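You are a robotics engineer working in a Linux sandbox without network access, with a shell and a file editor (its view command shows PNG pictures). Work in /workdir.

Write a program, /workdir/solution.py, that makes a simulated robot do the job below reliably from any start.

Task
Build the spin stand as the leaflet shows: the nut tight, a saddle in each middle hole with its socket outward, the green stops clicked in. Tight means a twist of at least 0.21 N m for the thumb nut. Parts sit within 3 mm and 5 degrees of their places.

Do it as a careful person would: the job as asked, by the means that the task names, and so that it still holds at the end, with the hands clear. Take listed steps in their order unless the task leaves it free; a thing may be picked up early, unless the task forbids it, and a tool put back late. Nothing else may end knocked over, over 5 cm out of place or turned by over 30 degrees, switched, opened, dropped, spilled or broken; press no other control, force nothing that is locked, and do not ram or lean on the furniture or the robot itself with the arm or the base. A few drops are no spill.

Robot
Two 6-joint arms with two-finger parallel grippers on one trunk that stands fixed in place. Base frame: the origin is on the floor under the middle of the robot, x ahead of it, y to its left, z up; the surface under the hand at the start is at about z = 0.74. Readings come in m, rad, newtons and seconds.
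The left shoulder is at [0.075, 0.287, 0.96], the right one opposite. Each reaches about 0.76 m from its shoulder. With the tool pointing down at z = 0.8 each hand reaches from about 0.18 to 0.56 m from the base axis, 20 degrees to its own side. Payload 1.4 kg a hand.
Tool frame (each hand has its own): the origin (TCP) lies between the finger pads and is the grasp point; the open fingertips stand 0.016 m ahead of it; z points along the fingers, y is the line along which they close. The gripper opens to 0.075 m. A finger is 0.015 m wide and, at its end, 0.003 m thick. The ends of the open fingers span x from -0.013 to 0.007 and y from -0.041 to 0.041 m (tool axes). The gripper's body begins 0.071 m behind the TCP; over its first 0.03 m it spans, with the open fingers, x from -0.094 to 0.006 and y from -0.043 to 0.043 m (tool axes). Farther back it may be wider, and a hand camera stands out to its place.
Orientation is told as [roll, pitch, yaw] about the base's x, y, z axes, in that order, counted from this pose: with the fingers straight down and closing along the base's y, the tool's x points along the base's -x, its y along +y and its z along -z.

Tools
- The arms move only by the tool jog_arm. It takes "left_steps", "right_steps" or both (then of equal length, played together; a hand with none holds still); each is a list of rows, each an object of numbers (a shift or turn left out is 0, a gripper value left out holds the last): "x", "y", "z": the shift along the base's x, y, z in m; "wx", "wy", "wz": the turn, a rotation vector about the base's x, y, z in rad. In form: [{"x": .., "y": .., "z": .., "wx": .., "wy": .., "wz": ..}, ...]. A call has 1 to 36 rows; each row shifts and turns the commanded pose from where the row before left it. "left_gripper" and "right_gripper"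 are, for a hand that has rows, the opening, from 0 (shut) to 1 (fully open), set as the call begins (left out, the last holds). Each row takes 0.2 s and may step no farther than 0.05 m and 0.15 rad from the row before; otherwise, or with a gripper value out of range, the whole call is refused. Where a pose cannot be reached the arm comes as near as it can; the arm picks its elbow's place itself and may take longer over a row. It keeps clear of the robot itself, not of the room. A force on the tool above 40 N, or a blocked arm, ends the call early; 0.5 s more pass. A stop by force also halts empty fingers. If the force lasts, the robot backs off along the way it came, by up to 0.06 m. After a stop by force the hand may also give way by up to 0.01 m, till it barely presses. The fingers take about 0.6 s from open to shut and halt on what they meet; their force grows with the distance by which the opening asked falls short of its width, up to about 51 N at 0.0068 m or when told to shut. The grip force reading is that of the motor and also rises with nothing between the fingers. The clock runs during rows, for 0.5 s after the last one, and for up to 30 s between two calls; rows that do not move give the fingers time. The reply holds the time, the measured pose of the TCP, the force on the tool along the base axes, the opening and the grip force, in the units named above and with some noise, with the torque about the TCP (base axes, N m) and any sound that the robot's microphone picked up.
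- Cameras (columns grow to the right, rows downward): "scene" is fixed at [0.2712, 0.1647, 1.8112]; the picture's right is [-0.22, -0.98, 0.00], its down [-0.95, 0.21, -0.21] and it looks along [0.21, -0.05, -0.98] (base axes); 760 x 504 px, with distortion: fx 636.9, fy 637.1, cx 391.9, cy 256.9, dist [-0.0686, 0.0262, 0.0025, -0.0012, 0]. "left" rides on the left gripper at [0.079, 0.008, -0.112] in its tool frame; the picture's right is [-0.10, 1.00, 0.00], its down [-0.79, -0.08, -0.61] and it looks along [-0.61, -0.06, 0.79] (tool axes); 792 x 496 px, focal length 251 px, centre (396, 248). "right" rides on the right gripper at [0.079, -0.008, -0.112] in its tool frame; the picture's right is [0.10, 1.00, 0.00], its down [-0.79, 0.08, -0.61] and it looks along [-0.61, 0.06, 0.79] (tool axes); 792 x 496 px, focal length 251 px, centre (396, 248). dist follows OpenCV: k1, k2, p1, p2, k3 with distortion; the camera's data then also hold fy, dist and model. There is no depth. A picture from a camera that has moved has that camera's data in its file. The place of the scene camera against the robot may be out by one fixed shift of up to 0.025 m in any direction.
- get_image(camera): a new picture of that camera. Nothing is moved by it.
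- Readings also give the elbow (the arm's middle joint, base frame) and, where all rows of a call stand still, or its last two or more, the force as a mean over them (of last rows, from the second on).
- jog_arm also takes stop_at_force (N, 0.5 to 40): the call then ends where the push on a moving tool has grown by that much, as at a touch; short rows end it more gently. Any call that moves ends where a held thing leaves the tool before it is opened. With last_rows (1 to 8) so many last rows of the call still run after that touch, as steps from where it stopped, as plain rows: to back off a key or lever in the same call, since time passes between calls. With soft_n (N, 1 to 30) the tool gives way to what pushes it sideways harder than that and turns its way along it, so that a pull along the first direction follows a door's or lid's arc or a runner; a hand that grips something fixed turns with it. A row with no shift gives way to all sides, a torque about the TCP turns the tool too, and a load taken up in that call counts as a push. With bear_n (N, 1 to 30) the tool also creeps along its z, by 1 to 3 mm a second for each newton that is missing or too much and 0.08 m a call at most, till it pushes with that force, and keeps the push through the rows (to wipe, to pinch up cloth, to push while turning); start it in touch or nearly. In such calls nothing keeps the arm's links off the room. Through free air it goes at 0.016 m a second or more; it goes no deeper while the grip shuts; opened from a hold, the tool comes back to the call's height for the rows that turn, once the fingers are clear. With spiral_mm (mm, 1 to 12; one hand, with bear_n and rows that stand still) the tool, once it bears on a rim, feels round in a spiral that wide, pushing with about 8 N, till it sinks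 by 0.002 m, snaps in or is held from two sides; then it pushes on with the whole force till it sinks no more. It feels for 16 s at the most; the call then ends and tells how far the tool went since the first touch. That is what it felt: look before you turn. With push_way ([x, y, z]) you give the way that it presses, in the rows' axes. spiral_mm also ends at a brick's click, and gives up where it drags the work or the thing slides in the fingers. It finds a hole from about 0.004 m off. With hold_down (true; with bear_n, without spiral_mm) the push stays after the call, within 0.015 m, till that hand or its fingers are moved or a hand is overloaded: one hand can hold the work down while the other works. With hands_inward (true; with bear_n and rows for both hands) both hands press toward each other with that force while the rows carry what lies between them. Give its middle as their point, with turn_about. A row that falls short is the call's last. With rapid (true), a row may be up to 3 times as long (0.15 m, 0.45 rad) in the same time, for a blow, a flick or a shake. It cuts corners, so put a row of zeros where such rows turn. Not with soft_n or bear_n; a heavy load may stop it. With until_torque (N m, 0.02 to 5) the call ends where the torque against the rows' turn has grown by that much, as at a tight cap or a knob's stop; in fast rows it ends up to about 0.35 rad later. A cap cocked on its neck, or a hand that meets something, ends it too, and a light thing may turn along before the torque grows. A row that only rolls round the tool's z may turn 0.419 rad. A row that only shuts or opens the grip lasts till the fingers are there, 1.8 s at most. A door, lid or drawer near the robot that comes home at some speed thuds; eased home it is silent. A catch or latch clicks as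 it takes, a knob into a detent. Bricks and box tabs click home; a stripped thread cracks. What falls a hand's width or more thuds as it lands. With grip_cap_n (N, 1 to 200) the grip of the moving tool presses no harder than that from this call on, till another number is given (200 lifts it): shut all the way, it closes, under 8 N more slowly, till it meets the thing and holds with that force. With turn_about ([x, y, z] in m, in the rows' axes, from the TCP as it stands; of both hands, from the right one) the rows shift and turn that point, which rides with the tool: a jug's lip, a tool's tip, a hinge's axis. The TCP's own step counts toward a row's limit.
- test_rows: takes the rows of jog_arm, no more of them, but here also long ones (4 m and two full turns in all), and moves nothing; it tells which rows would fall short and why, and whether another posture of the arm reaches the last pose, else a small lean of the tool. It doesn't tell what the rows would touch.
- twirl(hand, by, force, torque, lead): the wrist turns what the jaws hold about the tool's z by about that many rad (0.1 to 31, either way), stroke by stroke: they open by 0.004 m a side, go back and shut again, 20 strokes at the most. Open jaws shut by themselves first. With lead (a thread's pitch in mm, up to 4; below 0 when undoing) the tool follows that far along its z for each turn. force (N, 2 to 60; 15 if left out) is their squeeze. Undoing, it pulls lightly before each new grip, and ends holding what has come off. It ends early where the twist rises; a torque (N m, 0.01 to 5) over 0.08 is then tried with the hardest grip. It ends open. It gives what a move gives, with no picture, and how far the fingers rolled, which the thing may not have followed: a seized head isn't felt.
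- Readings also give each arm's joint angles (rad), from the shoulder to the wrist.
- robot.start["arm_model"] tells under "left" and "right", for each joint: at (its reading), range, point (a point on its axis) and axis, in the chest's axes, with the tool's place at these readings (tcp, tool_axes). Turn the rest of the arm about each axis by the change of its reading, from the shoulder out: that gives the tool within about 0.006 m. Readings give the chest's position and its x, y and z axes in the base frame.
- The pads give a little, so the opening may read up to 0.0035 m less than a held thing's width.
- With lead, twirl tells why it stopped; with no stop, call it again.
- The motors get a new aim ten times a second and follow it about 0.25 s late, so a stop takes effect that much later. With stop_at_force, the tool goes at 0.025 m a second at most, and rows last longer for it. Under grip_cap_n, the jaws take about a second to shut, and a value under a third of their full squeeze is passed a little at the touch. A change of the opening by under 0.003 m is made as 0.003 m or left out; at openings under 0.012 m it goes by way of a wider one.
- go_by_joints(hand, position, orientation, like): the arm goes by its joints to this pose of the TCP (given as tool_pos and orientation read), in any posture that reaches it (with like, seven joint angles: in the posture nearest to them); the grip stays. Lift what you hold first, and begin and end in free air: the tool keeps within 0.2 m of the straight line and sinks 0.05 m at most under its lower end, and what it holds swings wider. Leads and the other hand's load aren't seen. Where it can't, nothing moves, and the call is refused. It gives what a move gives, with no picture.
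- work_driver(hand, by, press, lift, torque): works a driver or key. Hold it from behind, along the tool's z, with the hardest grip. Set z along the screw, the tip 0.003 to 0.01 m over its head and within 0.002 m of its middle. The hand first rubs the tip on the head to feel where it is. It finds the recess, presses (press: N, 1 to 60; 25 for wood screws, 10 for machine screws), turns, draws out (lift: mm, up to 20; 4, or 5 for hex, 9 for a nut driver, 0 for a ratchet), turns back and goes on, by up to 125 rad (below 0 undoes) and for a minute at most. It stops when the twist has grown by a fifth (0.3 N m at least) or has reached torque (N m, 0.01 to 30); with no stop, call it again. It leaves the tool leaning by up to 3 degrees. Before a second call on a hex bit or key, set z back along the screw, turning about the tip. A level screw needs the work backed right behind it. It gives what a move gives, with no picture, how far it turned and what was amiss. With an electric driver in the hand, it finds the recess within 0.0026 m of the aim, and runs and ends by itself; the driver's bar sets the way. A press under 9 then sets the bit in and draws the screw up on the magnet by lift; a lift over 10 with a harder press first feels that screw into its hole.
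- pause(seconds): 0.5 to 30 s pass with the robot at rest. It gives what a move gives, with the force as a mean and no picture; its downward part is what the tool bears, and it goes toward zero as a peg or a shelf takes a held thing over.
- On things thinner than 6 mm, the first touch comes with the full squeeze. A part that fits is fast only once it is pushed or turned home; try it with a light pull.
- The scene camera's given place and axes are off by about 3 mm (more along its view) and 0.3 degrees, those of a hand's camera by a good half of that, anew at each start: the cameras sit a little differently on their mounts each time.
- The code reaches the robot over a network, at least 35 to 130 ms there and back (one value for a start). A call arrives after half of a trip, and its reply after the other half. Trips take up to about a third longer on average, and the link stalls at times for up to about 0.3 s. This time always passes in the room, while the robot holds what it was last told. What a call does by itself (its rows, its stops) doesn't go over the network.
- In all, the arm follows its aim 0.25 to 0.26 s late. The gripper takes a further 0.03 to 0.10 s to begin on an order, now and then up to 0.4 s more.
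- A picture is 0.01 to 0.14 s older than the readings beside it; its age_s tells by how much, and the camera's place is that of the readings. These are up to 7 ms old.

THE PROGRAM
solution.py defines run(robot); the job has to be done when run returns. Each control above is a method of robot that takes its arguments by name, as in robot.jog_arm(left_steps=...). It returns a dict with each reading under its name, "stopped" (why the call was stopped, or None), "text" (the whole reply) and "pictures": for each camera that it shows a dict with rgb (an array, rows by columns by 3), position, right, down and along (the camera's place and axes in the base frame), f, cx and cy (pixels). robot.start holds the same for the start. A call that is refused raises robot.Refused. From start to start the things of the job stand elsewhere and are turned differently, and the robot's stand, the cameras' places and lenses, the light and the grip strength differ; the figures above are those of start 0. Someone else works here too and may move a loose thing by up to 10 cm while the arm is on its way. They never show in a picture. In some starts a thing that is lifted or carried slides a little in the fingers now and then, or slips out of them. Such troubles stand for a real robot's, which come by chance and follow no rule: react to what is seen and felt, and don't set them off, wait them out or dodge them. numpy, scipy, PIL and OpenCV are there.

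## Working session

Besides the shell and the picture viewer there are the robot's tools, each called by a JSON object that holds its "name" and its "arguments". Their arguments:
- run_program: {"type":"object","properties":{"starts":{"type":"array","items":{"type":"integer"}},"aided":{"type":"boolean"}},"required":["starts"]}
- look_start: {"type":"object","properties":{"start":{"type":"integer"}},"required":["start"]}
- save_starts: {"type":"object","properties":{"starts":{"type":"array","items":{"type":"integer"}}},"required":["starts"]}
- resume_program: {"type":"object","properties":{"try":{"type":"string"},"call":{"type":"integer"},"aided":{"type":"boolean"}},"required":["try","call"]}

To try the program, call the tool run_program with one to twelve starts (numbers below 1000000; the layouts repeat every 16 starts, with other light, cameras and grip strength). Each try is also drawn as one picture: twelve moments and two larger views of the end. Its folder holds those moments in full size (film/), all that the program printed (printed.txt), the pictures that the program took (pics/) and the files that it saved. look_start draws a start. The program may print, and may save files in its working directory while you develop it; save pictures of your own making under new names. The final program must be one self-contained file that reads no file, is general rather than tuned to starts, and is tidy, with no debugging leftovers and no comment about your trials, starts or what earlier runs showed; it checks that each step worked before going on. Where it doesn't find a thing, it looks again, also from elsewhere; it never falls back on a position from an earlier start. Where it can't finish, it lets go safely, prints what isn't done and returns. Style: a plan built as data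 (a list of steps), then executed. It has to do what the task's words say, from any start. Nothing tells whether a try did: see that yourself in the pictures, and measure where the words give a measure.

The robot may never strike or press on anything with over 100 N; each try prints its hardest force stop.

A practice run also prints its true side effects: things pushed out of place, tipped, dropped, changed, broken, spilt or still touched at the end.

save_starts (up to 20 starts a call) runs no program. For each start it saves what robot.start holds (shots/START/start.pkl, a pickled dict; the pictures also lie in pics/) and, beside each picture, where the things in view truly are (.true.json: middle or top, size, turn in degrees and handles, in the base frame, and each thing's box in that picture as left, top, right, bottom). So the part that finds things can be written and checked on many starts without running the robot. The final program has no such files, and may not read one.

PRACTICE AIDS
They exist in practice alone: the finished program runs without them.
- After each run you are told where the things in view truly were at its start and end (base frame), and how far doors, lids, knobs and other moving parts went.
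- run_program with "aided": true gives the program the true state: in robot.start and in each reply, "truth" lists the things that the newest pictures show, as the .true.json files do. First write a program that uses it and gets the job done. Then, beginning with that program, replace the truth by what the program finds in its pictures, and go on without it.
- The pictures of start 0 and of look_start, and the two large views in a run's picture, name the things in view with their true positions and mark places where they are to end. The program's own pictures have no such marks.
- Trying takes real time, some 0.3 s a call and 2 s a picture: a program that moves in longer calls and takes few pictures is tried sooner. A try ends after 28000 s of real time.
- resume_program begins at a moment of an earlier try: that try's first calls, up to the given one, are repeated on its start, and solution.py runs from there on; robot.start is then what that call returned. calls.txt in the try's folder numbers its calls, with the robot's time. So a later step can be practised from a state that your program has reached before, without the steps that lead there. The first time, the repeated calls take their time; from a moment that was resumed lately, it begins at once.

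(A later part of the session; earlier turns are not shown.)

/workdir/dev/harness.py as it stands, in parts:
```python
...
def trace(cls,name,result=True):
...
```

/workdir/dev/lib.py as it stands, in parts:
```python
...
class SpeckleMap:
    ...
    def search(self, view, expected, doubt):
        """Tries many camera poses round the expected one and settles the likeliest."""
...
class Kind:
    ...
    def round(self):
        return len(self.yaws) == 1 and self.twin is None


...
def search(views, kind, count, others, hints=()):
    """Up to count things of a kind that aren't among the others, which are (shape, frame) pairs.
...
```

```bash
cd /workdir; cat src/c_views.py src/d_mapping.py
```

```text
# ---------------------------------------------------------------- pictures

class View:
    """A picture with its camera. pose starts as the told one and is put right later."""

    def __init__(self, picture, side=None):
        self.rgb, self.side = picture["rgb"], side
        self.focal = np.array([picture["f"], picture.get("fy", picture["f"])])
        self.centre = np.array([picture["cx"], picture["cy"]]) - 0.5
        self.lens = picture.get("dist")
        axes = np.array([picture["right"], picture["down"], picture["along"]]).T
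        self.told = self.pose = pose(picture["position"], Rotation.from_matrix(axes).as_matrix())
        self.size = np.array(self.rgb.shape[1::-1])
        self.hidden = np.zeros(self.rgb.shape[:2], np.uint8)

    @property
    def place(self):
        return self.pose[:3, 3]

    def unmasked(self):
        view = copy.copy(self)
        view.hidden = np.zeros_like(self.hidden)
        return view

    def distort(self, slopes):
        if self.lens is None:
            return slopes
        k1, k2, p1, p2, k3 = self.lens
        x, y = slopes[..., 0], slopes[..., 1]
        r = x * x + y * y
        grow = 1 + r * (k1 + r * (k2 + r * k3))
        return np.stack([x * grow + 2 * p1 * x * y + p2 * (r + 2 * x * x),
                         y * grow + p1 * (r + 2 * y * y) + 2 * p2 * x * y], -1)

    def pixels(self, points):
        local = (np.asarray(points) - self.place) @ self.pose[:3, :3]
        slopes = local[..., :2] / np.maximum(local[..., 2:], 1e-3)
        return self.distort(slopes) * self.focal + self.centre

    def slopes(self, pixels):
        slopes = seen = (np.asarray(pixels) - self.centre) / self.focal
        for _ in range(0 if self.lens is None else 5):
            slopes = slopes + seen - self.distort(slopes)
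        return slopes

    def on_level(self, pixels, height=TABLE):
        return meet_level(self.pose, self.slopes(pixels), height)[0]

    def shows(self, pixels, border=2):
        """Whether pixels lie in the picture and aren't behind the camera's own gripper."""
        inside = ((pixels >= border) & (pixels < self.size - 1 - border)).all(-1)
        spot = np.clip(pixels + 0.5, 0, self.size - 1).astype(int)
        return inside & (self.hidden[spot[..., 1], spot[..., 0]] == 0)

    def tones(self, blur):
        """Logarithms of red over green, of blue over green, and of green."""
        logs = cv2.log(cv2.GaussianBlur(self.rgb.astype(np.float32), (0, 0), blur) + 6)
        return logs[..., 0] - logs[..., 1], logs[..., 2] - logs[..., 1], logs[..., 1].copy()


def meet_level(camera, slopes, height=TABLE):
    """Where a camera's rays meet a level plane, and at which depth."""
    axes = camera[..., None, :3, :] if camera.ndim > 2 else camera[:3]
    rays = axes[..., 0] * slopes[..., :1] + axes[..., 1] * slopes[..., 1:] + axes[..., 2]
    depth = (height - axes[..., 2, 3]) / np.minimum(rays[..., 2], -1e-3)
    return axes[..., 3] + rays * depth[..., None], depth


def projection(camera, points):
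    """Slopes of points, their derivatives by the points, and their depths."""
    local = (points - camera[:3, 3]) @ camera[:3, :3]
    depth = np.maximum(local[:, 2], 1e-3)
    slopes = local[:, :2] / depth[:, None]
    by_point = (camera[:3, :2].T - slopes[..., None] * camera[:3, 2]) / depth[:, None, None]
    return slopes, by_point, local[:, 2]


def by_step(by_point, levers):
    """Derivatives by a step of the frame that carries the points at these levers."""
    return np.concatenate([by_point, -by_point @ cross_matrix(levers)], -1)


def over_table(points):
    return (points[..., 0] > 0.19) & (points[..., 0] < 0.9) & (np.abs(points[..., 1]) < 0.78)


def masked_blur(values, weights, width):
    return cv2.GaussianBlur(values * weights, (0, 0), width) / (cv2.GaussianBlur(weights, (0, 0), width) + 1e-6)


def find_speckles(view):
    """The table's blue, violet and green speckles: pixels and their uncertainty.

    Also notes the table's tone in the view, against which colours are judged.
    """
    tones = view.tones(1.0 if view.side else 0.8)
    coarse = [tone[2::4, 2::4] for tone in tones]
    grid = np.stack(np.meshgrid(np.arange(2, view.size[0], 4), np.arange(2, view.size[1], 4)), -1)
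    likely = over_table(view.on_level(grid)) & (coarse[0] > 0) & (coarse[1] < -0.1) & (coarse[2] > 3.6)
    if likely.sum() < 200:
        view.table_tone = np.array([0.15, -0.3, 4.9])
        return np.zeros((0, 2)), np.zeros(0)
    middle = np.array([np.median(tone[likely]) for tone in coarse])
    for _ in range(3):
        away = np.hypot(coarse[0] - middle[0], coarse[1] - middle[1])
        close = likely & (away <= max(0.1, away[likely].min()))
        middle = np.array([coarse[0][close].mean(), coarse[1][close].mean(), np.median(coarse[2][close])])
    view.table_tone = middle
    bare = ((away < 0.13) & (coarse[2] > middle[2] - 1)).astype(np.float32)
    bare *= np.hypot(*(tone - masked_blur(tone, bare, 4) for tone in coarse[:2])) < 0.06

    def enlarge(values):
        return cv2.resize(values, tuple(view.size), interpolation=cv2.INTER_LINEAR)

    red, blue, light = (tone - enlarge(masked_blur(small, bare, width))
                        for tone, small, width in zip(tones, coarse, (3, 3, 2)))
    noise = 1.48 * np.median(np.abs(blue[2::4, 2::4][bare > 0]))
    least = max(0.05, 4 * noise)
    foreign = (blue < -0.13) | (light < -0.75) | (light > 0.3) | (enlarge(cv2.GaussianBlur(bare, (0, 0), 3)) < 0.35)
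    foreign = cv2.dilate(foreign.astype(np.uint8) | view.hidden, np.ones((5, 5), np.uint8))
    tint = np.maximum(np.maximum(blue + 0.3 * red, 0.7 * blue - 0.8 * red), 0)
    tint -= cv2.blur(cv2.morphologyEx(tint, cv2.MORPH_OPEN, np.ones((15, 15), np.uint8)), (7, 7))
    tops = cv2.dilate(tint, np.ones((9, 9), np.uint8))
    count, labels, boxes, _ = cv2.connectedComponentsWithStats(
        ((tint > 0.45 * tops) & (tops > least)).astype(np.uint8), connectivity=4)
    rows, columns = np.nonzero(labels)
    label, value = labels[rows, columns], tint[rows, columns]
    peak, top = np.zeros((2, count), np.float32)
    np.maximum.at(peak, label, value)
    np.maximum.at(top, label, tops[rows, columns])
    weight = np.maximum(value - 0.45 * peak[label], 0)

    def mean(values):
        return np.bincount(label, weight * values, count) / (np.bincount(label, weight, count) + 1e-9)

    pixels = np.stack([mean(columns), mean(rows)], -1)
    radius = np.sqrt(np.maximum(mean(columns ** 2.0 + rows ** 2.0) - (pixels ** 2).sum(-1), 0))
    good = ((np.bincount(label, foreign[rows, columns], count) == 0) & (peak > 1.3 * least)
            & (peak >= 0.999 * top) & (boxes[:, 4] >= 4) & (boxes[:, 4] < 1200)
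            & (boxes[:, :2] > 1).all(-1) & (boxes[:, :2] + boxes[:, 2:4] < view.size - 1).all(-1)
            & over_table(view.on_level(pixels)))
    return pixels[good], 0.35 + 0.1 * radius[good]


# ---------------------------------------------------------------- where the hands truly are

class ArmErrors:
    """What lies between an arm's readings and its true pose, learnt from its pictures.

    The errors are a shift (3) and a tilt (2) of the shoulder and an offset of each joint (6).
    """
    FIRST = np.array([0.012, 0.012, 0.003, 0.008, 0.025, 0.02, 0.02, 0.02, 0.05, 0.05, 0.05])
    DRIFT = np.array([0, 0, 0, 0, 0, 0.001, 0.001, 0.0015, 0.003, 0.003, 0.003])

    def __init__(self, side, told_eye):
        self.side, self.told_eye, self.eye = side, told_eye, told_eye
        self.values, self.doubt = np.zeros(11), np.diag(self.FIRST ** 2)
        self.play, self.last_joints = spread(1.5 * MM, 0.006), None

    def stand(self):
        tilt = turn(np.r_[self.values[3:5], 0])
        return pose(SHOULDER[self.side] + self.values[:3] - tilt @ SHOULDER[self.side], tilt)

    def tool(self, joints):
        return self.stand() @ forward(self.side, joints + self.values[5:])

    def joints(self, tool):
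        return solve_joints(self.side, inverse(self.stand()) @ tool) - self.values[5:]

    def joints_of(self, view):
        return solve_joints(self.side, view.told @ inverse(self.told_eye))

    def camera(self, joints):
        """The camera's pose and its derivatives by the errors."""
        camera = self.tool(joints) @ self.eye
        by_stand = np.eye(6)
        by_stand[:3, 3:] = -cross_matrix(camera[:3, 3] - SHOULDER[self.side])
        by_joints = jacobian(self.side, joints + self.values[5:], carry(inverse(self.stand()), camera[:3, 3]))
        return camera, np.hstack([by_stand[:, :5], by_joints])

    def expect(self, joints):
        """The camera's likely pose and its covariance after a move to these readings."""
        way = 0 if self.last_joints is None else length(joints - self.last_joints)
        self.doubt = self.doubt + np.diag(self.DRIFT ** 2) * (min(way, 2) + 0.05)
        self.last_joints = joints
        camera, slope = self.camera(joints)
        return camera, slope @ self.doubt @ slope.T + self.play

    def learn(self, joints, found, firmness):
        """Takes in a camera pose that was found from expect() and evidence of that firmness."""
        start = self.values
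        for _ in range(3):
            camera, slope = self.camera(joints)
            expected = slope @ self.doubt @ slope.T + self.play
            gain = self.doubt @ slope.T @ np.linalg.inv(expected)
            self.values = start + gain @ (step_between(camera, found) + slope @ (self.values - start))
        doubt = self.doubt - gain @ (expected - np.linalg.inv(np.linalg.inv(expected) + firmness)) @ gain.T
        self.doubt = (doubt + doubt.T) / 2


class SpeckleMap:
    """The table's speckles in the base frame, on which the pictures are placed."""

    def __init__(self, scene):
        self.spots = scene.on_level(self.prepare(scene))
        self.blur = 1.5 * MM

    @staticmethod
    def prepare(view):
        pixels, noise = find_speckles(view)
        view.marks, view.noise = view.slopes(pixels), noise / view.focal[0]
        return pixels

    def match(self, view, camera):
        """For each speckle of the view the nearest one of the map, with errors and derivatives."""
        slopes, by_point, depth = projection(camera, self.spots)
        slopes[depth < 0.03] = 1e3
        nearest = cKDTree(slopes).query(view.marks)[1]
        by_camera = -by_step(by_point[nearest], self.spots[nearest] - camera[:3, 3])
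        return nearest, view.marks - slopes[nearest], by_camera, by_point[nearest], depth[nearest]

    def settle(self, view, expected, doubt, step, widths):
        """Draws a camera pose onto the map. Gives a score, the pose, its firmness and the hits."""
        prior = np.linalg.inv(doubt)
        for width in widths:
            _, error, slope, _, depth = self.match(view, nudged(expected, step))
            noise = width * np.hypot(view.noise, self.blur / np.maximum(depth, 0.03))
            miss = length(error) / noise
            weight = 1 / (noise * (1 + (miss / 2.5) ** 2)) ** 2
            firmness = np.einsum("n,nia,nib->ab", weight, slope, slope)
            pull = np.einsum("n,nia,ni->a", weight, slope, error) - prior @ step
            step = step + np.linalg.solve(firmness + prior, pull)
        score = np.exp(-0.25 * miss ** 2).sum() - 0.1 * step @ prior @ step
        return score, nudged(expected, step), firmness, int((miss < 2.5).sum())

    def search(self, view, expected, doubt):
        """Tries many camera poses round the expected one and settles the likeliest."""
        steps = np.random.default_rng(0).multivariate_normal(np.zeros(6), doubt, 3000)
        ground, depth = meet_level(nudged(expected, steps), view.marks[:70])
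        away = cKDTree(self.spots).query(ground, distance_upper_bound=0.03)[0]
        scores = np.exp(-0.5 * (away / (0.02 * depth)) ** 2).sum(-1)
        return max((self.settle(view, expected, doubt, step, (3, 2.5, 2, 1.5, 1, 1, 1))
                    for step in steps[np.argsort(-scores)[:20]]), key=lambda result: result[0])

    def place(self, view, errors):
        """Finds a hand picture's true pose and lets the arm's errors learn from it."""
        view.joints = errors.joints_of(view)
        view.pose, doubt = errors.expect(view.joints)
        self.prepare(view)
        view.hits, view.doubt = 0, doubt
        if len(view.marks) < 4:
            return
        wanted = max(5, 0.4 * len(view.marks))
        result = self.settle(view, view.pose, doubt, np.zeros(6), (6, 4, 2.5, 1.5, 1, 1))
        if result[3] < wanted or np.trace(doubt[3:, 3:]) > 0.02 ** 2:
            result = max(result, self.search(view, view.pose, 1.5 * doubt), key=lambda found: found[0])
        if result[3] >= max(5, 0.15 * len(view.marks)):
            _, view.pose, firmness, view.hits = result
            view.doubt = np.linalg.inv(np.linalg.inv(doubt) + firmness)
            errors.learn(view.joints, view.pose, firmness)

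    def adjust(self, views, errors):
        """One step of a joint least-squares fit of the views, the arms' errors and the map."""
        first = {side: 6 * len(views) + 11 * index for index, side in enumerate(errors)}
        size = 6 * len(views) + 11 * len(errors)
        normal = np.diag(np.r_[np.zeros(size), np.full(2 * len(self.spots), 1e3)])
        pull, seen = np.zeros(len(normal)), np.zeros(len(self.spots))

        def add(columns, slope, error):
            np.add.at(normal, (columns[:, :, None], columns[:, None]), np.swapaxes(slope, 1, 2) @ slope)
            np.add.at(pull, columns, np.einsum("nia,ni->na", slope, error))

        for index, view in enumerate(views):
            own = 6 * index + np.arange(6)
            spot, error, by_camera, by_point, depth = self.match(view, view.pose)
            miss = length(error) / np.hypot(view.noise, self.blur / np.maximum(depth, 0.03))
            weight = (miss < 3) / view.noise / np.sqrt(1 + (miss / 1.5) ** 2)
            view.known = miss < 3
            np.add.at(seen, spot[view.known], 1)
            add(np.c_[np.tile(own, (len(spot), 1)), size + 2 * spot, size + 2 * spot + 1],
                np.concatenate([by_camera, by_point[..., :2]], -1) * weight[:, None, None], error * weight[:, None])
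            if view.side:
                camera, slope = errors[view.side].camera(view.joints)
                scale = 1 / np.repeat([0.8 * MM, 0.003], 3)
                add(np.r_[own, first[view.side] + np.arange(11)][None], (np.c_[np.eye(6), -slope] * scale[:, None])[None],
                    (step_between(view.pose, camera) * scale)[None])
            else:
                scale = 1 / np.repeat([15 * MM, 0.006], 3)
                add(own[None], np.diag(scale)[None], (step_between(view.pose, view.told) * scale)[None])
        for side, arm in errors.items():
            add(first[side] + np.arange(11)[None], np.diag(1 / arm.FIRST)[None], (-arm.values / arm.FIRST)[None])
        change = np.linalg.solve(normal, pull)
        for index, view in enumerate(views):
            view.pose = nudged(view.pose, change[6 * index:6 * index + 6])
        for side, arm in errors.items():
            arm.values = arm.values + change[first[side]:first[side] + 11]
        self.spots[:, :2] += change[size:].reshape(-1, 2)
        return seen

    def add_spots(self, views):
        """Adds the speckles that the hand pictures show and the map lacks."""
        found = [meet_level(view.pose, view.marks[~view.known]) for view in views if view.side]
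        points = np.vstack([points[depth < 0.45] for points, depth in found])
        tree, used, new = cKDTree(points), np.zeros(len(points), bool), []
        for point in points:
            group = [index for index in tree.query_ball_point(point, 2.5 * MM) if not used[index]]
            if len(group) > 1:
                used[group] = True
                new.append(points[group].mean(0))
        self.spots = np.vstack([self.spots] + new)

    def refine(self, views, errors):
        """Makes the rough map of the scene camera a fine one, from placed hand pictures."""
        for blur in (1.5, 1.0, 0.5, 0.3):
            self.blur = blur * MM
            self.adjust(views, errors)
            seen = self.adjust(views, errors)
            self.spots = self.spots[seen >= (1 if blur > 0.5 else 2)]
            if blur > 0.3:
                self.add_spots(views)
        self.blur = 0.25 * MM
        for arm in errors.values():
            arm.play = spread(0.4 * MM, 0.0015)
```

```bash
cd /workdir; for r in runs/028_*; do echo $r $(grep "=== state" $r/trace.txt | tail -1); done; python3 - <<'E'
import re,glob,collections,numpy as np
Q=collections.defaultdict(list)
for f in glob.glob('runs/02[5-8]_*/trace.txt'):
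    n=0
    for l in open(f):
        m=re.search(r'fit (\w+) ([a-z ]+) q([\d.]+) n(\d+)',l)
        if m: Q[m[1],m[2]].append((float(m[3]),int(m[4])))
        m=re.search(r'search ([a-z ]+) \d (.*)',l)
        if m:
            for q in re.findall(r'q([\d.]+)',m[2]): Q['search',m[1]].append((float(q),0))
for k in sorted(Q):
    a=np.array(Q[k]); print(k,len(a),np.percentile(a[:,0],[0,2,10,25,50,90]).round(2),np.percentile(a[:,1],[0,10,50]).round())
E
```

```text
runs/028_start17 383 === state t4 at call 383 cpu 81
runs/028_start18 730 === state t4 at call 730 cpu 121
runs/028_start21 336 === state t4 at call 336 cpu 94
runs/028_start22 751 === state t4 at call 751 cpu 119
runs/028_start23 281 === state t4 at call 281 cpu 111
runs/028_start29 363 === state t4 at call 363 cpu 176
('fit_held', 'ball cage') 106 [0.2  0.46 0.55 0.58 0.63 0.79] [ 72.  88. 107.]
('fit_held', 'bearing ring') 230 [0.18 0.25 0.44 0.51 0.6  0.72] [ 68.  87. 115.]
('fit_held', 'black arm') 156 [0.33 0.4  0.67 0.72 0.77 0.81] [276. 300. 333.]
('fit_held', 'clamp disc') 48 [0.36 0.4  0.43 0.46 0.48 0.59] [ 79. 101. 104.]
('fit_held', 'green stop') 50 [0.21 0.49 0.62 0.69 0.8  0.85] [41. 42. 52.]
('fit_held', 'red hub') 110 [0.27 0.49 0.56 0.59 0.61 0.65] [365. 386. 393.]
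('fit_held', 'saddle') 92 [0.77 0.79 0.81 0.82 0.83 0.88] [114. 127. 140.]
('fit_held', 'silver arm') 138 [0.25 0.32 0.43 0.47 0.67 0.83] [224. 300. 318.]
('fit_held', 'thumb nut') 24 [0.64 0.65 0.67 0.7  0.7  0.76] [103. 105. 106.]
('fit_lying', 'ball cage') 43 [0.22 0.23 0.58 0.62 0.65 0.73] [ 84.  96. 114.]
('fit_lying', 'bearing ring') 81 [0.24 0.26 0.39 0.49 0.58 0.68] [ 67.  89. 122.]
('fit_lying', 'black arm') 43 [0.14 0.23 0.31 0.32 0.53 0.84] [227. 251. 338.]
('fit_lying', 'clamp disc') 8 [0.51 0.53 0.59 0.64 0.7  0.81] [ 82.  95. 108.]
('fit_lying', 'green stop') 40 [0.54 0.54 0.54 0.57 0.72 0.83] [56. 59. 68.]
('fit_lying', 'red hub') 72 [0.26 0.26 0.3  0.33 0.45 0.72] [257. 284. 350.]
('fit_lying', 'saddle') 50 [0.05 0.07 0.8  0.81 0.85 0.92] [ 94. 113. 148.]
('fit_lying', 'silver arm') 150 [0.04 0.27 0.36 0.41 0.53 0.75] [ 11.  35. 236.]
('fit_lying', 'thumb nut') 8 [0.68 0.69 0.71 0.72 0.76 0.81] [ 81.  83. 108.]
('fit_mounted', 'ball cage') 8 [0.63 0.64 0.66 0.68 0.74 0.79] [81. 84. 90.]
('fit_mounted', 'bearing ring') 17 [0.52 0.55 0.6  0.66 0.71 0.88] [68. 78. 93.]
('fit_mounted', 'black arm') 2 [0.1  0.11 0.17 0.27 0.44 0.72] [323. 328. 348.]
('fit_mounted', 'clamp disc') 2 [0.68 0.68 0.69 0.7  0.73 0.76] [82. 84. 94.]
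('fit_mounted', 'green stop') 1 [0.81 0.81 0.81 0.81 0.81 0.81] [37. 37. 37.]
('fit_mounted', 'red hub') 8 [0.49 0.5  0.55 0.59 0.61 0.64] [337. 347. 364.]
('fit_mounted', 'saddle') 7 [0.86 0.86 0.87 0.88 0.89 0.92] [136. 138. 145.]
('fit_mounted', 'silver arm') 3 [0.63 0.64 0.68 0.75 0.87 0.88] [287. 294. 320.]
('fit_mounted', 'thumb nut') 4 [0.7  0.7  0.72 0.76 0.8  0.82] [100. 101. 103.]
('refit_carrier', 'base') 221 [0.44 0.47 0.48 0.49 0.51 0.57] [261. 351. 380.]
('refit_carrier', 'black arm') 62 [0.47 0.48 0.63 0.77 0.82 0.88] [ 64.  77. 144.]
('refit_carrier', 'red hub') 222 [0.14 0.28 0.46 0.54 0.6  0.68] [ 34. 101. 168.]
('refit_carrier', 'saddle') 44 [0.28 0.3  0.3  0.36 0.64 0.8 ] [36. 38. 80.]
('refit_carrier', 'silver arm') 228 [0.27 0.47 0.49 0.52 0.56 0.82] [ 64. 132. 423.]
('review', 'ball cage') 1 [0.16 0.16 0.16 0.16 0.16 0.16] [242. 242. 242.]
('review', 'bearing ring') 8 [0.6  0.6  0.62 0.63 0.66 0.73] [182. 186. 254.]
('review', 'black arm') 16 [0.58 0.61 0.68 0.7  0.71 0.84] [ 617.  722. 1026.]
('review', 'clamp disc') 16 [0.61 0.63 0.68 0.69 0.71 0.79] [199. 208. 244.]
('review', 'green stop') 128 [0.51 0.55 0.6  0.63 0.66 0.76] [ 78. 104. 132.]
('review', 'red hub') 16 [0.33 0.33 0.34 0.36 0.5  0.62] [526. 569. 779.]
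('review', 'saddle') 132 [0.32 0.48 0.63 0.73 0.77 0.85] [184. 228. 283.]
('review', 'silver arm') 13 [0.25 0.28 0.41 0.54 0.69 0.74] [784. 807. 903.]
('review', 'thumb nut') 16 [0.68 0.68 0.7  0.71 0.72 0.74] [172. 176. 186.]
('search', 'ball cage') 12 [0.26 0.26 0.27 0.32 0.6  0.7 ] [0. 0. 0.]
('search', 'base') 10 [0.49 0.5  0.52 0.55 0.56 0.6 ] [0. 0. 0.]
('search', 'bearing ring') 26 [0.57 0.57 0.6  0.61 0.64 0.68] [0. 0. 0.]
('search', 'black arm') 25 [0.34 0.34 0.48 0.69 0.78 0.85] [0. 0. 0.]
('search', 'clamp disc') 25 [0.62 0.63 0.66 0.68 0.7  0.76] [0. 0. 0.]
('search', 'green stop') 107 [0.58 0.65 0.68 0.7  0.73 0.78] [0. 0. 0.]
('search', 'leaflet') 27 [0.3  0.31 0.45 0.56 0.6  0.7 ] [0. 0. 0.]
('search', 'red hub') 12 [0.51 0.51 0.54 0.6  0.64 0.74] [0. 0. 0.]
('search', 'saddle') 103 [0.43 0.59 0.74 0.77 0.8  0.86] [0. 0. 0.]
('search', 'silver arm') 23 [0.37 0.4  0.45 0.53 0.6  0.73] [0. 0. 0.]
('search', 'thumb nut') 25 [0.65 0.65 0.67 0.7  0.71 0.76] [0. 0. 0.]
```

```bash
cd /workdir; cat dev/plansim.py; cat dev/ed.py; cat dev/rec.py; cat dev/ov.py; ls runs | tail -30; ls shots | head -30
```

```text
from tools import *
class FakeHand(Hand):
    def __init__(s,side,eye):
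        s.side=side; s.outward=1 if side=='left' else -1; s.errors=ArmErrors(side,eye); s.load=s.held=s.width=None; s.busy=False; s.opening=0.075
        s.aim=s.joints=s.errors.joints(pose((0.2,0.5*s.outward,0.98),tool_axes(0.6*s.outward)))
KN={'yellow saddle':SADDLE,'green stop peg':PEG,**{k.name:k for k in PARTS}}
def world(start):
    st=pickle.load(open(f'/workdir/shots/{start%16}/start.pkl','rb'))
    H=[FakeHand(h,inverse(read_tool(st,h))@View(st['pictures'][h]).told) for h in ('left','right')]
    W=World(H); T=truth(start)
    disc=[t for t in T if t['name']=='clamp disc'][0]['centre']
    b=np.array([disc[0]-0.095, disc[1]+0.195,TABLE])
    W.things=[Thing(BASE,pose(b)),Thing(JIG,pose(b)),Thing(LEAFLET,pose(b+(0.25,0,0)))]
    W.table=box(None,(200,850),(-520,600),(0,2000))
    for t in T:
        k=KN[t['name']]; F=flat_pose((0,0,0),t['yaw']*DEG)
        if k is PEG: F=F@k.poses[0]
        if k in (SILVER_ARM,BLACK_ARM): F=F@pose(axes=turn(Y*0))
        F[:3,3]+=np.array(t['centre'])-carry(F,k.shape.middle); W.things.append(Thing(k,F))
    return W
def describe(T):
    z=T[:3,2]; head=T[:3,0]; y=T[:3,1]; yaw=np.arctan2(-y[0],y[1]); h=np.array([np.cos(yaw),np.sin(yaw),0])
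    return f'y{yaw/DEG:.0f} l{np.arctan2(z@h,-z[2])/DEG:.0f} r{np.arcsin(y[2])/DEG:.0f}'
SEATS=[LOWER_RING_SEAT,CAGE_SEAT,UPPER_RING_SEAT,HUB_SEAT,SILVER_SEAT,BLACK_SEAT,DISC_SEAT,NUT_SEAT]+[SADDLE_SEAT]*4+[PEG_SEAT]*4
if __name__=='__main__':
  for start in map(int,sys.argv[1:]):
    W=world(start); out=[]; T0=time.process_time()
    for seat in (SADDLE_SEAT,PEG_SEAT):
        while (m:=W.early_move(seat)):
            h,t=m.hand,m.thing; spots,costs=m.spots; h.load,h.held,h.width=t,m.held,m.width
            i,gap=W.choose_seat(h,spots,10*MM,costs); h.load=None; old=t.middle; t.frame=spots[i]; t.detours+=3
            out.append(f'EARLY {t.kind.name.split()[0]} {old[:2].round(2)}>{t.middle[:2].round(2)} {h.side[0]} c{m.cost:.1f} [{describe(m.tool)}]')
    for seat in SEATS:
        for attempt in range(8):
            try: m=W.next_move(seat)
            except Trouble: m=None; break
            h,t=m.hand,m.thing
            if m.turn:
                out.append(f'T{m.turn/DEG:.0f}'+('' if next(W.rotor_grips(W.hands,m.turn),None) else '!!')); W.turn_rotor(m.turn)
            elif m.spots:
                spots,costs=m.spots; h.load,h.held,h.width=t,m.held,m.width
                i,gap=W.choose_seat(h,spots,10*MM,costs); h.load=None; old=t.middle; t.frame=spots[i]; t.detours+=3
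                out.append(f'ASIDE {t.kind.name.split()[0]} {old[:2].round(2)}>{t.middle[:2].round(2)} {h.side[0]} c{m.cost:.1f} [{describe(m.tool)}]')
            else: break
        frames=np.array([c.frame@p for c,p in W.free_seats(seat)])
        if m is None or m.turn or m.spots:
            t=W.all(seat.kind,False)[0]; out.append(f'{seat.kind.name}: NONE {t.place.round(3)}'); t.frame=frames[0]; t.mounted=True; continue
        h.load,h.held,h.width=t,m.held,m.width
        i,gap=W.choose_seat(h,frames,seat.travel); h.load=None; t.frame=frames[i]; t.mounted=True
        if m.cost>4.5: out.append(f'{seat.kind.name.split()[0]} {h.side[0]} c{m.cost:.1f} [{describe(m.tool)}]->[{describe(frames[i]@inverse(m.held))}]'+(f' gap{gap*1e3:.1f}' if gap else ''))
        if seat is NUT_SEAT:
            a,b,c=W.plan_screwing(); out.append(f'screw{len(c)*4}')
    print(start,W.axis[:2].round(2),f'{time.process_time()-T0:.0f}s',' | '.join(out),flush=True)
def sub(f,a,b,n=1):
    f='/workdir/src/'+f if '/' not in f else f
    s=open(f).read(); assert a in s,(f,a); open(f,'w').write(s.replace(a,b,n))
def between(f,a,b,new):
    f='/workdir/src/'+f if '/' not in f else f
    s=open(f).read(); i=s.index(a); j=s.index(b,i+1) if b else len(s); open(f,'w').write(s[:i]+new+s[j:])
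"""Development only: logs every call and its reply (pictures are saved by the tool itself)."""
import os; os.environ['OMP_NUM_THREADS']='1'; os.environ['OPENBLAS_NUM_THREADS']='1'
import pickle,time,copy
def strip(r):
    r=dict(r)
    if r.get('pictures'): r['pictures']={k:{a:b for a,b in c.items() if a!='rgb'} for k,c in r['pictures'].items()}
    return r
class Rec:
    def __init__(s,robot):
        s.r=robot; s.start=robot.start; s.Refused=robot.Refused; s.n=0; s.f=open('log.pkl','wb'); s.put('start',{},robot.start)
    def put(s,*a): pickle.dump((s.n,a[0],a[1],strip(a[2])),s.f); s.f.flush()
    def note(s,**kw): s.put('note',kw,{})
    def __getattr__(s,n):
        if n.startswith('_'): raise AttributeError(n)
        def f(**kw):
            s.n+=1; r=getattr(s.r,n)(**kw); s.put(n,kw,r); return r
        return f
    def __reduce__(s): return (type(None),())
def read_log(run):
    import glob
    out=[]; f=open(f'/workdir/runs/{run}/log.pkl','rb')
    while True:
        try: out.append(pickle.load(f))
        except (EOFError,pickle.UnpicklingError): break
    files=sorted(glob.glob(f'/workdir/runs/{run}/pics/*.png'),key=lambda p:int(os.path.basename(p).split('_')[0]))
    for cam in ('scene','left','right'):
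        F=[p for p in files if p.endswith(cam+'.png')]; C=[e[3]['pictures'][cam] for e in out if cam in (e[3].get('pictures') or {})]
        for p,c in zip(F[len(F)-len(C):],C): c['file']=p
    return out
def picture(run,entry,cam=None):
    import cv2
    n,name,kw,r=entry; cam=cam or kw['camera']; c=dict(r['pictures'][cam]); c['rgb']=cv2.imread(c['file'])[...,::-1].copy(); return c
"""ov.py run call[:nth] ... : overlays of the fits made in those pictures"""
from tools import *
from rec import *
import argparse
KINDS={k.name:k for k in (BASE,JIG,LEAFLET)+PARTS}
def views(run):
    L=read_log(run); V={}; F={}
    for e in L:
        if e[1]=='get_image': V[e[0]]=e
    N={e[2]['view']:e[2] for e in L if e[1]=='note' and 'view' in e[2]}
    for e in L:
        if e[1]=='note' and 'kind' in e[2]: F.setdefault(e[2]['call'],[]).append(e[2])
    return V,N,F
def getview(run,V,N,c):
    n=N[c]; v=View(picture(run,V[c]),n['side']); v.pose=n['pose']; v.tool=n['tool']; v.table_tone=n['tone']; v.gripper=gripper_shape(n['opening']); return v
if __name__=='__main__':
    a=argparse.ArgumentParser(); a.add_argument('run'); a.add_argument('calls',nargs='+'); a.add_argument('-c',type=int,default=3); a.add_argument('-s',type=int,default=380); a.add_argument('-p',type=int,default=14); a.add_argument('-n',action='store_true'); a=a.parse_args()
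    V,N,F=views(a.run); ims=[]
    for c in a.calls:
        c,*k=c.split(':'); c=int(c); v=getview(a.run,V,N,c)
        if k==['f']: im=cv2.resize(v.rgb[::-1,::-1,::-1],None,fx=a.s/792,fy=a.s/792,interpolation=cv2.INTER_AREA)
        elif k==['c']: im=cv2.resize((255*(v.rgb[::-1,::-1,::-1][90:330,276:516]/255.)**0.7).astype(np.uint8),(a.s,a.s),interpolation=cv2.INTER_CUBIC)
        else:
            f=F[c][int(k[0]) if k else -1]; S=KINDS[f['kind']].shape
            im=overlay(v,[(S,f['frame'])],size=a.s,pad=a.p,others=[(v.gripper,v.tool)] if not a.n else [(Shape([box(None,(-1,1),(-50,50),(-50,50))]),v.pose@pose((0,0,.01),turn(Y*np.pi/2)))],gam=0.7)
        im=np.ascontiguousarray(im); cv2.putText(im,str(c),(3,14),0,0.5,(0,255,255),1); ims.append(im)
    mont(ims,'/workdir/tmp/o.png',a.c)
008_start0
009_start8
010_start8
011_start8
012_start11
012_start8
013_start11
014_start11
015_start11
016_start11
017_start11
018_start11
019_start11
020_start11
021_start0
022_start11
023_start11
024_start11
025_start0
025_start10
025_start3
025_start4
026_start10
027_start10
028_start17
028_start18
028_start21
028_start22
028_start23
028_start29
0
1
10
11
12
13
14
15
2
3
4
5
6
7
8
9
```

```bash
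cd /workdir; grep -h "search" runs/028_*/trace.txt | grep -E "cage|arm|leaflet|hub" | sed 's/  */ /g' | awk '{$1="";print}' | sort | uniq | cut -c1-100 | paste - - | column -t -s$'\t' | cut -c1-170; grep -c . runs/028_*/trace.txt; ls -l --time-style=full-iso runs/028_*/trace.txt runs/028_*/state_survey0.pkl | awk '{print $7,$9}'
```

```text
runs/028_start17/trace.txt:959
runs/028_start18/trace.txt:1810
runs/028_start21/trace.txt:814
runs/028_start22/trace.txt:1802
runs/028_start23/trace.txt:734
runs/028_start29/trace.txt:1094
05:20:51.590526351 runs/028_start17/state_survey0.pkl
05:39:29.936783914 runs/028_start17/trace.txt
05:20:54.117152180 runs/028_start18/state_survey0.pkl
06:13:37.093775134 runs/028_start18/trace.txt
05:21:12.456279829 runs/028_start21/state_survey0.pkl
05:36:25.379138173 runs/028_start21/trace.txt
05:21:13.275108525 runs/028_start22/state_survey0.pkl
06:21:45.619580428 runs/028_start22/trace.txt
05:20:58.670136737 runs/028_start23/state_survey0.pkl
05:33:28.550103060 runs/028_start23/trace.txt
05:20:58.604837436 runs/028_start29/state_survey0.pkl
05:36:32.552107086 runs/028_start29/trace.txtbash: column: command not found
```

```bash
cd /workdir; for r in runs/028_*; do grep -H -E "fit (fit_held|refit_carrier|fit_mounted) .* q0\.([012]|3[0-7])" $r/trace.txt | sed 's/  */ /g; s/runs.028_//; s/.trace.txt//' | cut -c1-110; done | awk '{k=$1 $4 $5 $6; if(k!=p){print; c=0} else if(++c<2) print; p=k}'
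```

```text
start17: 198 fit fit_held silver arm q0.31 n302 d[ 0.7 -0.2 0.5]mm [ 0.7 -1.0 -1.0]deg
start17: 212 fit fit_held silver arm q0.35 n224 d[ 0.1 0.0 11.4]mm [11.6 0.9 -0.6]deg
start17: 212 fit refit_carrier red hub q0.25 n358 d[0.6 0.3 0.4]mm [ 0.0 0.3 -4.9]deg
start17: 212 fit refit_carrier red hub q0.25 n358 d[0.6 0.3 0.4]mm [ 0.0 0.3 -0.1]deg
start17: 245 fit fit_held black arm q0.36 n328 d[0.3 1.1 0.4]mm [ 0.2 -1.2 0.4]deg
start18: 236 fit fit_held silver arm q0.37 n293 d[1.2 0.5 0.3]mm [ 1.0 -1.1 -1.4]deg
start18: 514 fit fit_held clamp disc q0.36 n88 d[-0.1 -0.1 -0.0]mm [ 0.8 1.1 -0.0]deg
start21: 76 fit fit_held ball cage q0.20 n98 d[-0.5 -0.1 -1.0]mm [-0.4 0.1 -0.1]deg
start21: 111 fit fit_held bearing ring q0.31 n101 d[2.7 2.2 1.4]mm [ 8.1 -9.3 0.2]deg
start21: 111 fit fit_held bearing ring q0.22 n103 d[ 0.1 0.0 -0.1]mm [-0.3 0.2 -0.0]deg
start21: 288 fit fit_held silver arm q0.33 n429 d[-4.1 -3.6 -3.4]mm [-1.2 0.9 1.8]deg
start21: 290 fit fit_held silver arm q0.35 n426 d[-4.0 -3.4 -3.1]mm [-1.2 1.0 1.7]deg
start22: 181 fit refit_carrier red hub q0.36 n362 d[1.0 1.2 0.5]mm [-0.1 -0.2 -0.4]deg
start22: 220 fit fit_held black arm q0.36 n309 d[-0.1 -0.1 -0.1]mm [ 0.4 -0.4 0.3]deg
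start22: 241 fit fit_held black arm q0.33 n294 d[ 0.2 -0.7 0.1]mm [ 0.0 -0.2 -1.1]deg
start22: 241 fit refit_carrier silver arm q0.29 n289 d[0.6 0.1 0.1]mm [-0.1 -0.1 -1.5]deg
start22: 334 fit fit_mounted black arm q0.10 n374 d[-1.1 0.3 -1.2]mm [ 0.8 -0.5 2.8]deg
start22: 346 fit refit_carrier red hub q0.14 n40 d[-0.0 -0.0 -0.0]mm [ 0.0 -0.0 4.0]deg
start22: 346 fit refit_carrier red hub q0.14 n39 d[-0.1 -0.1 -0.0]mm [ 0.0 -0.0 -0.0]deg
start22: 613 fit fit_held green stop q0.21 n52 d[ 0.3 -0.2 -0.1]mm [-0.0 0.2 -0.1]deg
start22: 637 fit refit_carrier silver arm q0.27 n71 d[-0.1 -0.1 -0.1]mm [ 0.1 -0.2 0.0]deg
start22: 637 fit refit_carrier silver arm q0.31 n69 d[-0.2 -0.1 -0.2]mm [ 0.2 -0.2 0.0]deg
start22: 728 fit refit_carrier saddle q0.28 n84 d[1.8 0.5 0.3]mm [-0.1 0.1 0.8]deg
start22: 728 fit refit_carrier saddle q0.31 n80 d[0.2 0.0 0.0]mm [-0.0 0.0 -0.1]deg
start22: 730 fit refit_carrier saddle q0.30 n78 d[-0.8 0.2 0.0]mm [-0.0 -0.0 -0.4]deg
start22: 730 fit refit_carrier saddle q0.30 n77 d[-0.2 0.0 0.0]mm [-0.0 -0.0 -0.0]deg
start22: 734 fit refit_carrier saddle q0.35 n85 d[-1.2 1.4 0.4]mm [-0.2 -0.0 -0.6]deg
start22: 734 fit refit_carrier saddle q0.30 n80 d[-0.4 0.1 0.0]mm [-0.0 -0.0 -0.1]deg
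start22: 736 fit refit_carrier saddle q0.37 n82 d[-1.6 1.4 0.3]mm [-0.1 -0.0 -0.9]deg
start22: 736 fit refit_carrier saddle q0.32 n76 d[-0.3 0.1 0.0]mm [-0.0 -0.0 -0.0]deg
start22: 738 fit refit_carrier saddle q0.32 n79 d[-0.2 0.2 0.1]mm [-0.0 -0.0 -0.1]deg
start22: 740 fit refit_carrier saddle q0.30 n84 d[-0.8 0.9 0.2]mm [-0.1 0.0 -0.4]deg
start22: 740 fit refit_carrier saddle q0.30 n78 d[-0.2 0.1 0.0]mm [-0.0 -0.0 -0.0]deg
start29: 151 fit fit_held red hub q0.27 n369 d[-2.6 -1.0 -0.9]mm [-0.7 1.9 -0.1]deg
```

```bash
cd /workdir; for r in runs/028_*; do awk '/ take \[/{name=$4" "$5; split($0,a,"\\]"); g=a[3]} /reach.glide_to|glide_to.follow/{gl=$0} /take.set_opening/{ s=gl; sub(/.*trail/,"",s); sub(/ F.*/,"",s); t=$0; sub(/.*trail/,"",t); sub(/Tz[-0-9.]*/,"",t); print $1, name, g, "|", s, t}' $r/trace.txt | sed 's/  */ /g; s/\[ /[/g; s/@\[[-0-9]*//; s/turn0//' ; done | cut -c1-150
```

```text
35 bearing ring y-140 l-8 r-0 open50  c0.3 | [1.1 -0.7 0.8] [1.4 0.5 0.2] F[-0.3 0.0 2.9] open34.3
65 ball cage y-30 l28 r0 open50  c1.9 | [0.3 -0.8 0.4] [2.4 -2.0 0.8] F[-3.2 1.8 1.2] open32.3
94 bearing ring y80 l-16 r0 open50  c1.0 | [-0.5 -0.3 0.7] [1.1 -2.5 0.8] F[2.8 -0.6 2.5] open34.3
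123 red hub y-35 l4 r0 open70  c0.1 | [-0.3 -0.9 0.4] [0.0 -0.4 0.2] F[1.3 -0.3 2.8] open54.4
161 silver arm y-90 l9 r20 open36  c1.8 | [-2.4 -0.2 0.7] [-1.8 0.5 0.0] F[-8.2 -0.2 4.7] open23.1
227 black arm y-90 l26 r26 open36  c5.0 | [-1.3 -1.3 -0.4] [-0.4 -2.6 -0.1] F[-8.3 3.7 2.0] open23.1
381 black army-1 l36 r-0 open36  c4.3 | [-0.5 1.1 2.0] [0.0 0.0 0.0] F[-10.4 4.1 22.2] open13.3 stopped=stopped in row 1 (right hand): the force on th
37 green stop y-61 l16 r6 open30  c3.9 | [-1.9 0.2 1.4] [-5.0 -0.2 0.4] F[3.3 -1.8 5.9] open14.6
59 bearing ring y-140 l-4 r-0 open50  c0.2 | [-0.3 -0.4 1.6] [0.6 0.1 0.3] F[-4.6 3.4 2.4] open34.6
97 ball cage y-30 l24 r-0 open50  c1.3 | [1.0 -0.5 1.9] [1.2 -1.1 1.9] F[-3.3 1.9 2.8] open32.7
130 bearing ring y-150 l-12 r-0 open50  c0.6 | [-0.2 0.8 -1.5] [-0.1 0.9 -1.9] F[1.7 -2.2 2.0] open32.4
167 red hub y10 l4 r0 open70  c0.1 | [1.0 -0.4 0.4] [1.0 0.5 0.5] F[-0.5 0.2 3.3] open54.8
204 silver arm y-90 l8 r15 open36  c0.9 | [-1.0 -0.2 0.6] [0.8 -1.4 -1.1] F[-2.5 0.3 0.5] open22.7
295 silver arm y79 l4 r-0 open36  c0.0 | [-0.1 0.3 0.8] [0.1 0.1 0.6] F[-2.6 -0.9 2.6] open21.3
325 black army86 l37 r-15 open36  c4.5 | [-2.0 -0.6 0.9] [-1.5 -0.4 -0.0] F[-8.3 -0.9 4.1] open22.7
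422 black army-0 l32 r0 open36  c3.2 | [-0.8 0.1 1.2] [-0.3 -0.3 1.2] F[-4.0 1.1 11.1] open21.1
474 clamp disc y0 l32 r0 open48  c2.8 | [-0.6 -0.4 2.4] [-0.2 -0.7 2.6] F[1.8 -1.5 3.9] open38.6
527 thumb nut y50 l-0 r0 open45  c0.1 | [0.8 -0.6 0.1] [-0.4 0.3 -1.2] F[3.1 -1.9 3.6] open30.8
657 saddle 315 y-12 l8 r0 open46  c0.3 | [0.1 -0.7 0.8] [0.5 -1.3 0.8] F[-2.0 0.1 3.0] open31.3
688 saddle 408 y2 l16 r0 open46  c0.6 | [-0.2 -0.2 1.3] [0.1 -0.7 1.2] F[2.0 0.8 4.8] open31.3
712 saddle 487 y20 l16 r0 open46  c0.6 | [0.0 0.7 -0.7] [0.3 -0.2 -1.2] F[-3.5 -1.3 1.7] open31.3
35 bearing ring y-150 l-28 r0 open50  c1.7 | [0.4 -0.7 1.1] [1.4 0.0 1.2] F[2.3 -3.8 2.2] open32.5
72 ball cage y30 l36 r-0 open50  c2.9 | [-0.1 -0.2 -0.2] [0.5 0.1 -0.1] F[0.5 0.3 3.5] open32.3
107 bearing ring y20 l32 r-0 open50  c2.7 | [0.6 0.1 0.3] [1.6 0.2 0.1] F[-3.0 -0.8 3.7] open32.3
155 bearing ringy-0 l32 r-0 open50  c2.7 | [-0.5 0.1 1.3] [2.0 -0.2 1.2] F[-1.3 -0.0 5.4] open32.0
203 bearing ringy-30 l32 r0 open50  c2.7 | [-0.2 -0.1 1.3] [2.0 -0.7 1.7] F[-2.6 0.5 5.5] open34.3
231 red hub y104 l-4 r0 open70  c0.2 | [-0.2 -0.5 0.1] [-0.0 -0.4 -0.1] F[1.7 1.1 3.3] open55.0
262 silver arm y90 l9 r-26 open36  c2.9 | [-1.0 -0.3 -1.0] [1.2 -0.9 -0.8] F[-10.1 -0.4 1.8] open23.0
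35 bearing ring y-150 l-12 r-0 open50  c0.5 | [-0.1 -0.0 0.6] [0.3 -0.4 0.5] F[-1.7 2.2 1.9] open33.3
72 ball cage y30 l28 r-0 open50  c1.8 | [2.0 -0.8 2.4] [2.8 -0.3 2.4] F[-7.3 -4.0 1.5] open32.5
102 bearing ring y-160 l-28 r0 open50  c1.7 | [0.3 -0.8 1.5] [2.5 -0.5 0.6] F[1.0 -2.1 2.5] open32.5
132 red hub y-101 l4 r-0 open70  c0.1 | [0.9 -0.1 0.7] [0.8 0.0 0.2] F[-0.9 0.4 2.8] open55.1
165 silver arm y90 l12 r-15 open36  c1.4 | [-1.2 -0.4 -0.0] [0.5 -0.9 -1.0] F[-3.7 0.4 1.4] open22.9
205 black arm y90 l21 r-20 open36  c3.2 | [0.5 -0.7 -0.1] [-0.6 -1.4 -0.7] F[-2.5 -0.0 4.0] open23.1
316 black army-40 l20 r0 open36  c1.7 | [-0.0 -0.6 1.0] [-0.0 -0.8 0.9] F[-2.3 0.2 3.7] open21.3
342 clamp disc y140 l-24 r0 open54  c1.7 | [0.5 -0.6 -0.4] [1.9 -0.4 -0.8] F[-5.2 -3.6 2.3] open38.5
373 thumb nut y-120 l-0 r0 open45  c0.1 | [0.6 -0.9 1.6] [0.5 -0.7 0.8] F[1.4 -2.3 3.9] open30.7
475 saddle 352 y-3 l4 r0 open46  c0.2 | [-0.4 -0.2 0.5] [-0.8 0.3 -0.2] F[-1.3 -0.2 3.0] open31.2
505 saddle 276 y96 l0 r-0 open46  c0.1 | [0.4 -0.7 0.1] [1.3 -0.3 -0.2] F[-3.2 -0.0 1.9] open31.5
537 saddle 435 y26 l12 r-0 open46  c0.3 | [0.9 0.5 1.2] [0.9 1.1 0.8] F[3.6 1.3 4.3] open31.2
576 saddle 115 y-8 l20 r0 open40  c0.8 | [1.3 0.4 -0.3] [1.0 -0.7 -0.5] F[-0.0 -0.5 2.9] open31.2
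609 green stopy-59 l40 r6 open30  c1.2 | [-1.7 -1.0 1.5] [-3.4 -2.8 0.8] F[-2.5 1.9 7.2] open14.6
690 green stop y5 l49 r18 open30  c2.4 | [1.8 -0.1 3.1] [2.3 0.8 3.7] F[-3.5 -2.0 2.6] open14.3
40 bearing ring y-80 l-16 r-0 open50  c0.7 | [0.4 -0.5 0.9] [-0.5 0.6 0.4] F[3.5 1.0 3.2] open34.2
71 ball cage y140 l-20 r0 open50  c1.0 | [1.0 0.4 0.8] [1.6 -1.1 -0.3] F[3.0 3.8 2.3] open34.7
105 bearing ringy130 l-16 r0 open50  c0.7 | [-0.2 -0.2 0.5] [-0.2 0.1 0.6] F[-0.9 -0.3 1.8] open34.7
134 red hub y106 l4 r0 open70  c0.1 | [0.1 -0.5 -0.4] [0.1 -1.0 -0.8] F[-2.5 0.6 0.9] open54.9
33 green stop y1 l24 r-6 open30  c4.0 | [-0.7 0.8 1.7] [-0.3 1.7 0.9] F[-1.2 1.4 5.0] open14.6
53 bearing ring y-140 l-8 r-0 open50  c0.4 | [1.1 -0.7 1.5] [2.0 -0.8 1.4] F[-3.0 2.6 2.8] open34.6
87 ball cage y-150 l-20 r0 open50  c1.9 | [-0.5 0.4 -0.2] [-0.1 1.0 -0.5] F[0.0 0.1 3.2] open32.2
114 bearing ring y-40 l24 r-0 open50  c1.4 | [-0.3 -0.4 0.8] [0.9 -1.8 0.4] F[-4.6 3.9 2.9] open34.6
147 red hub y84 l4 r0 open70  c0.1 | [-0.3 0.3 -0.5] [0.1 -0.1 -0.8] F[-1.4 0.6 0.8] open54.7
```

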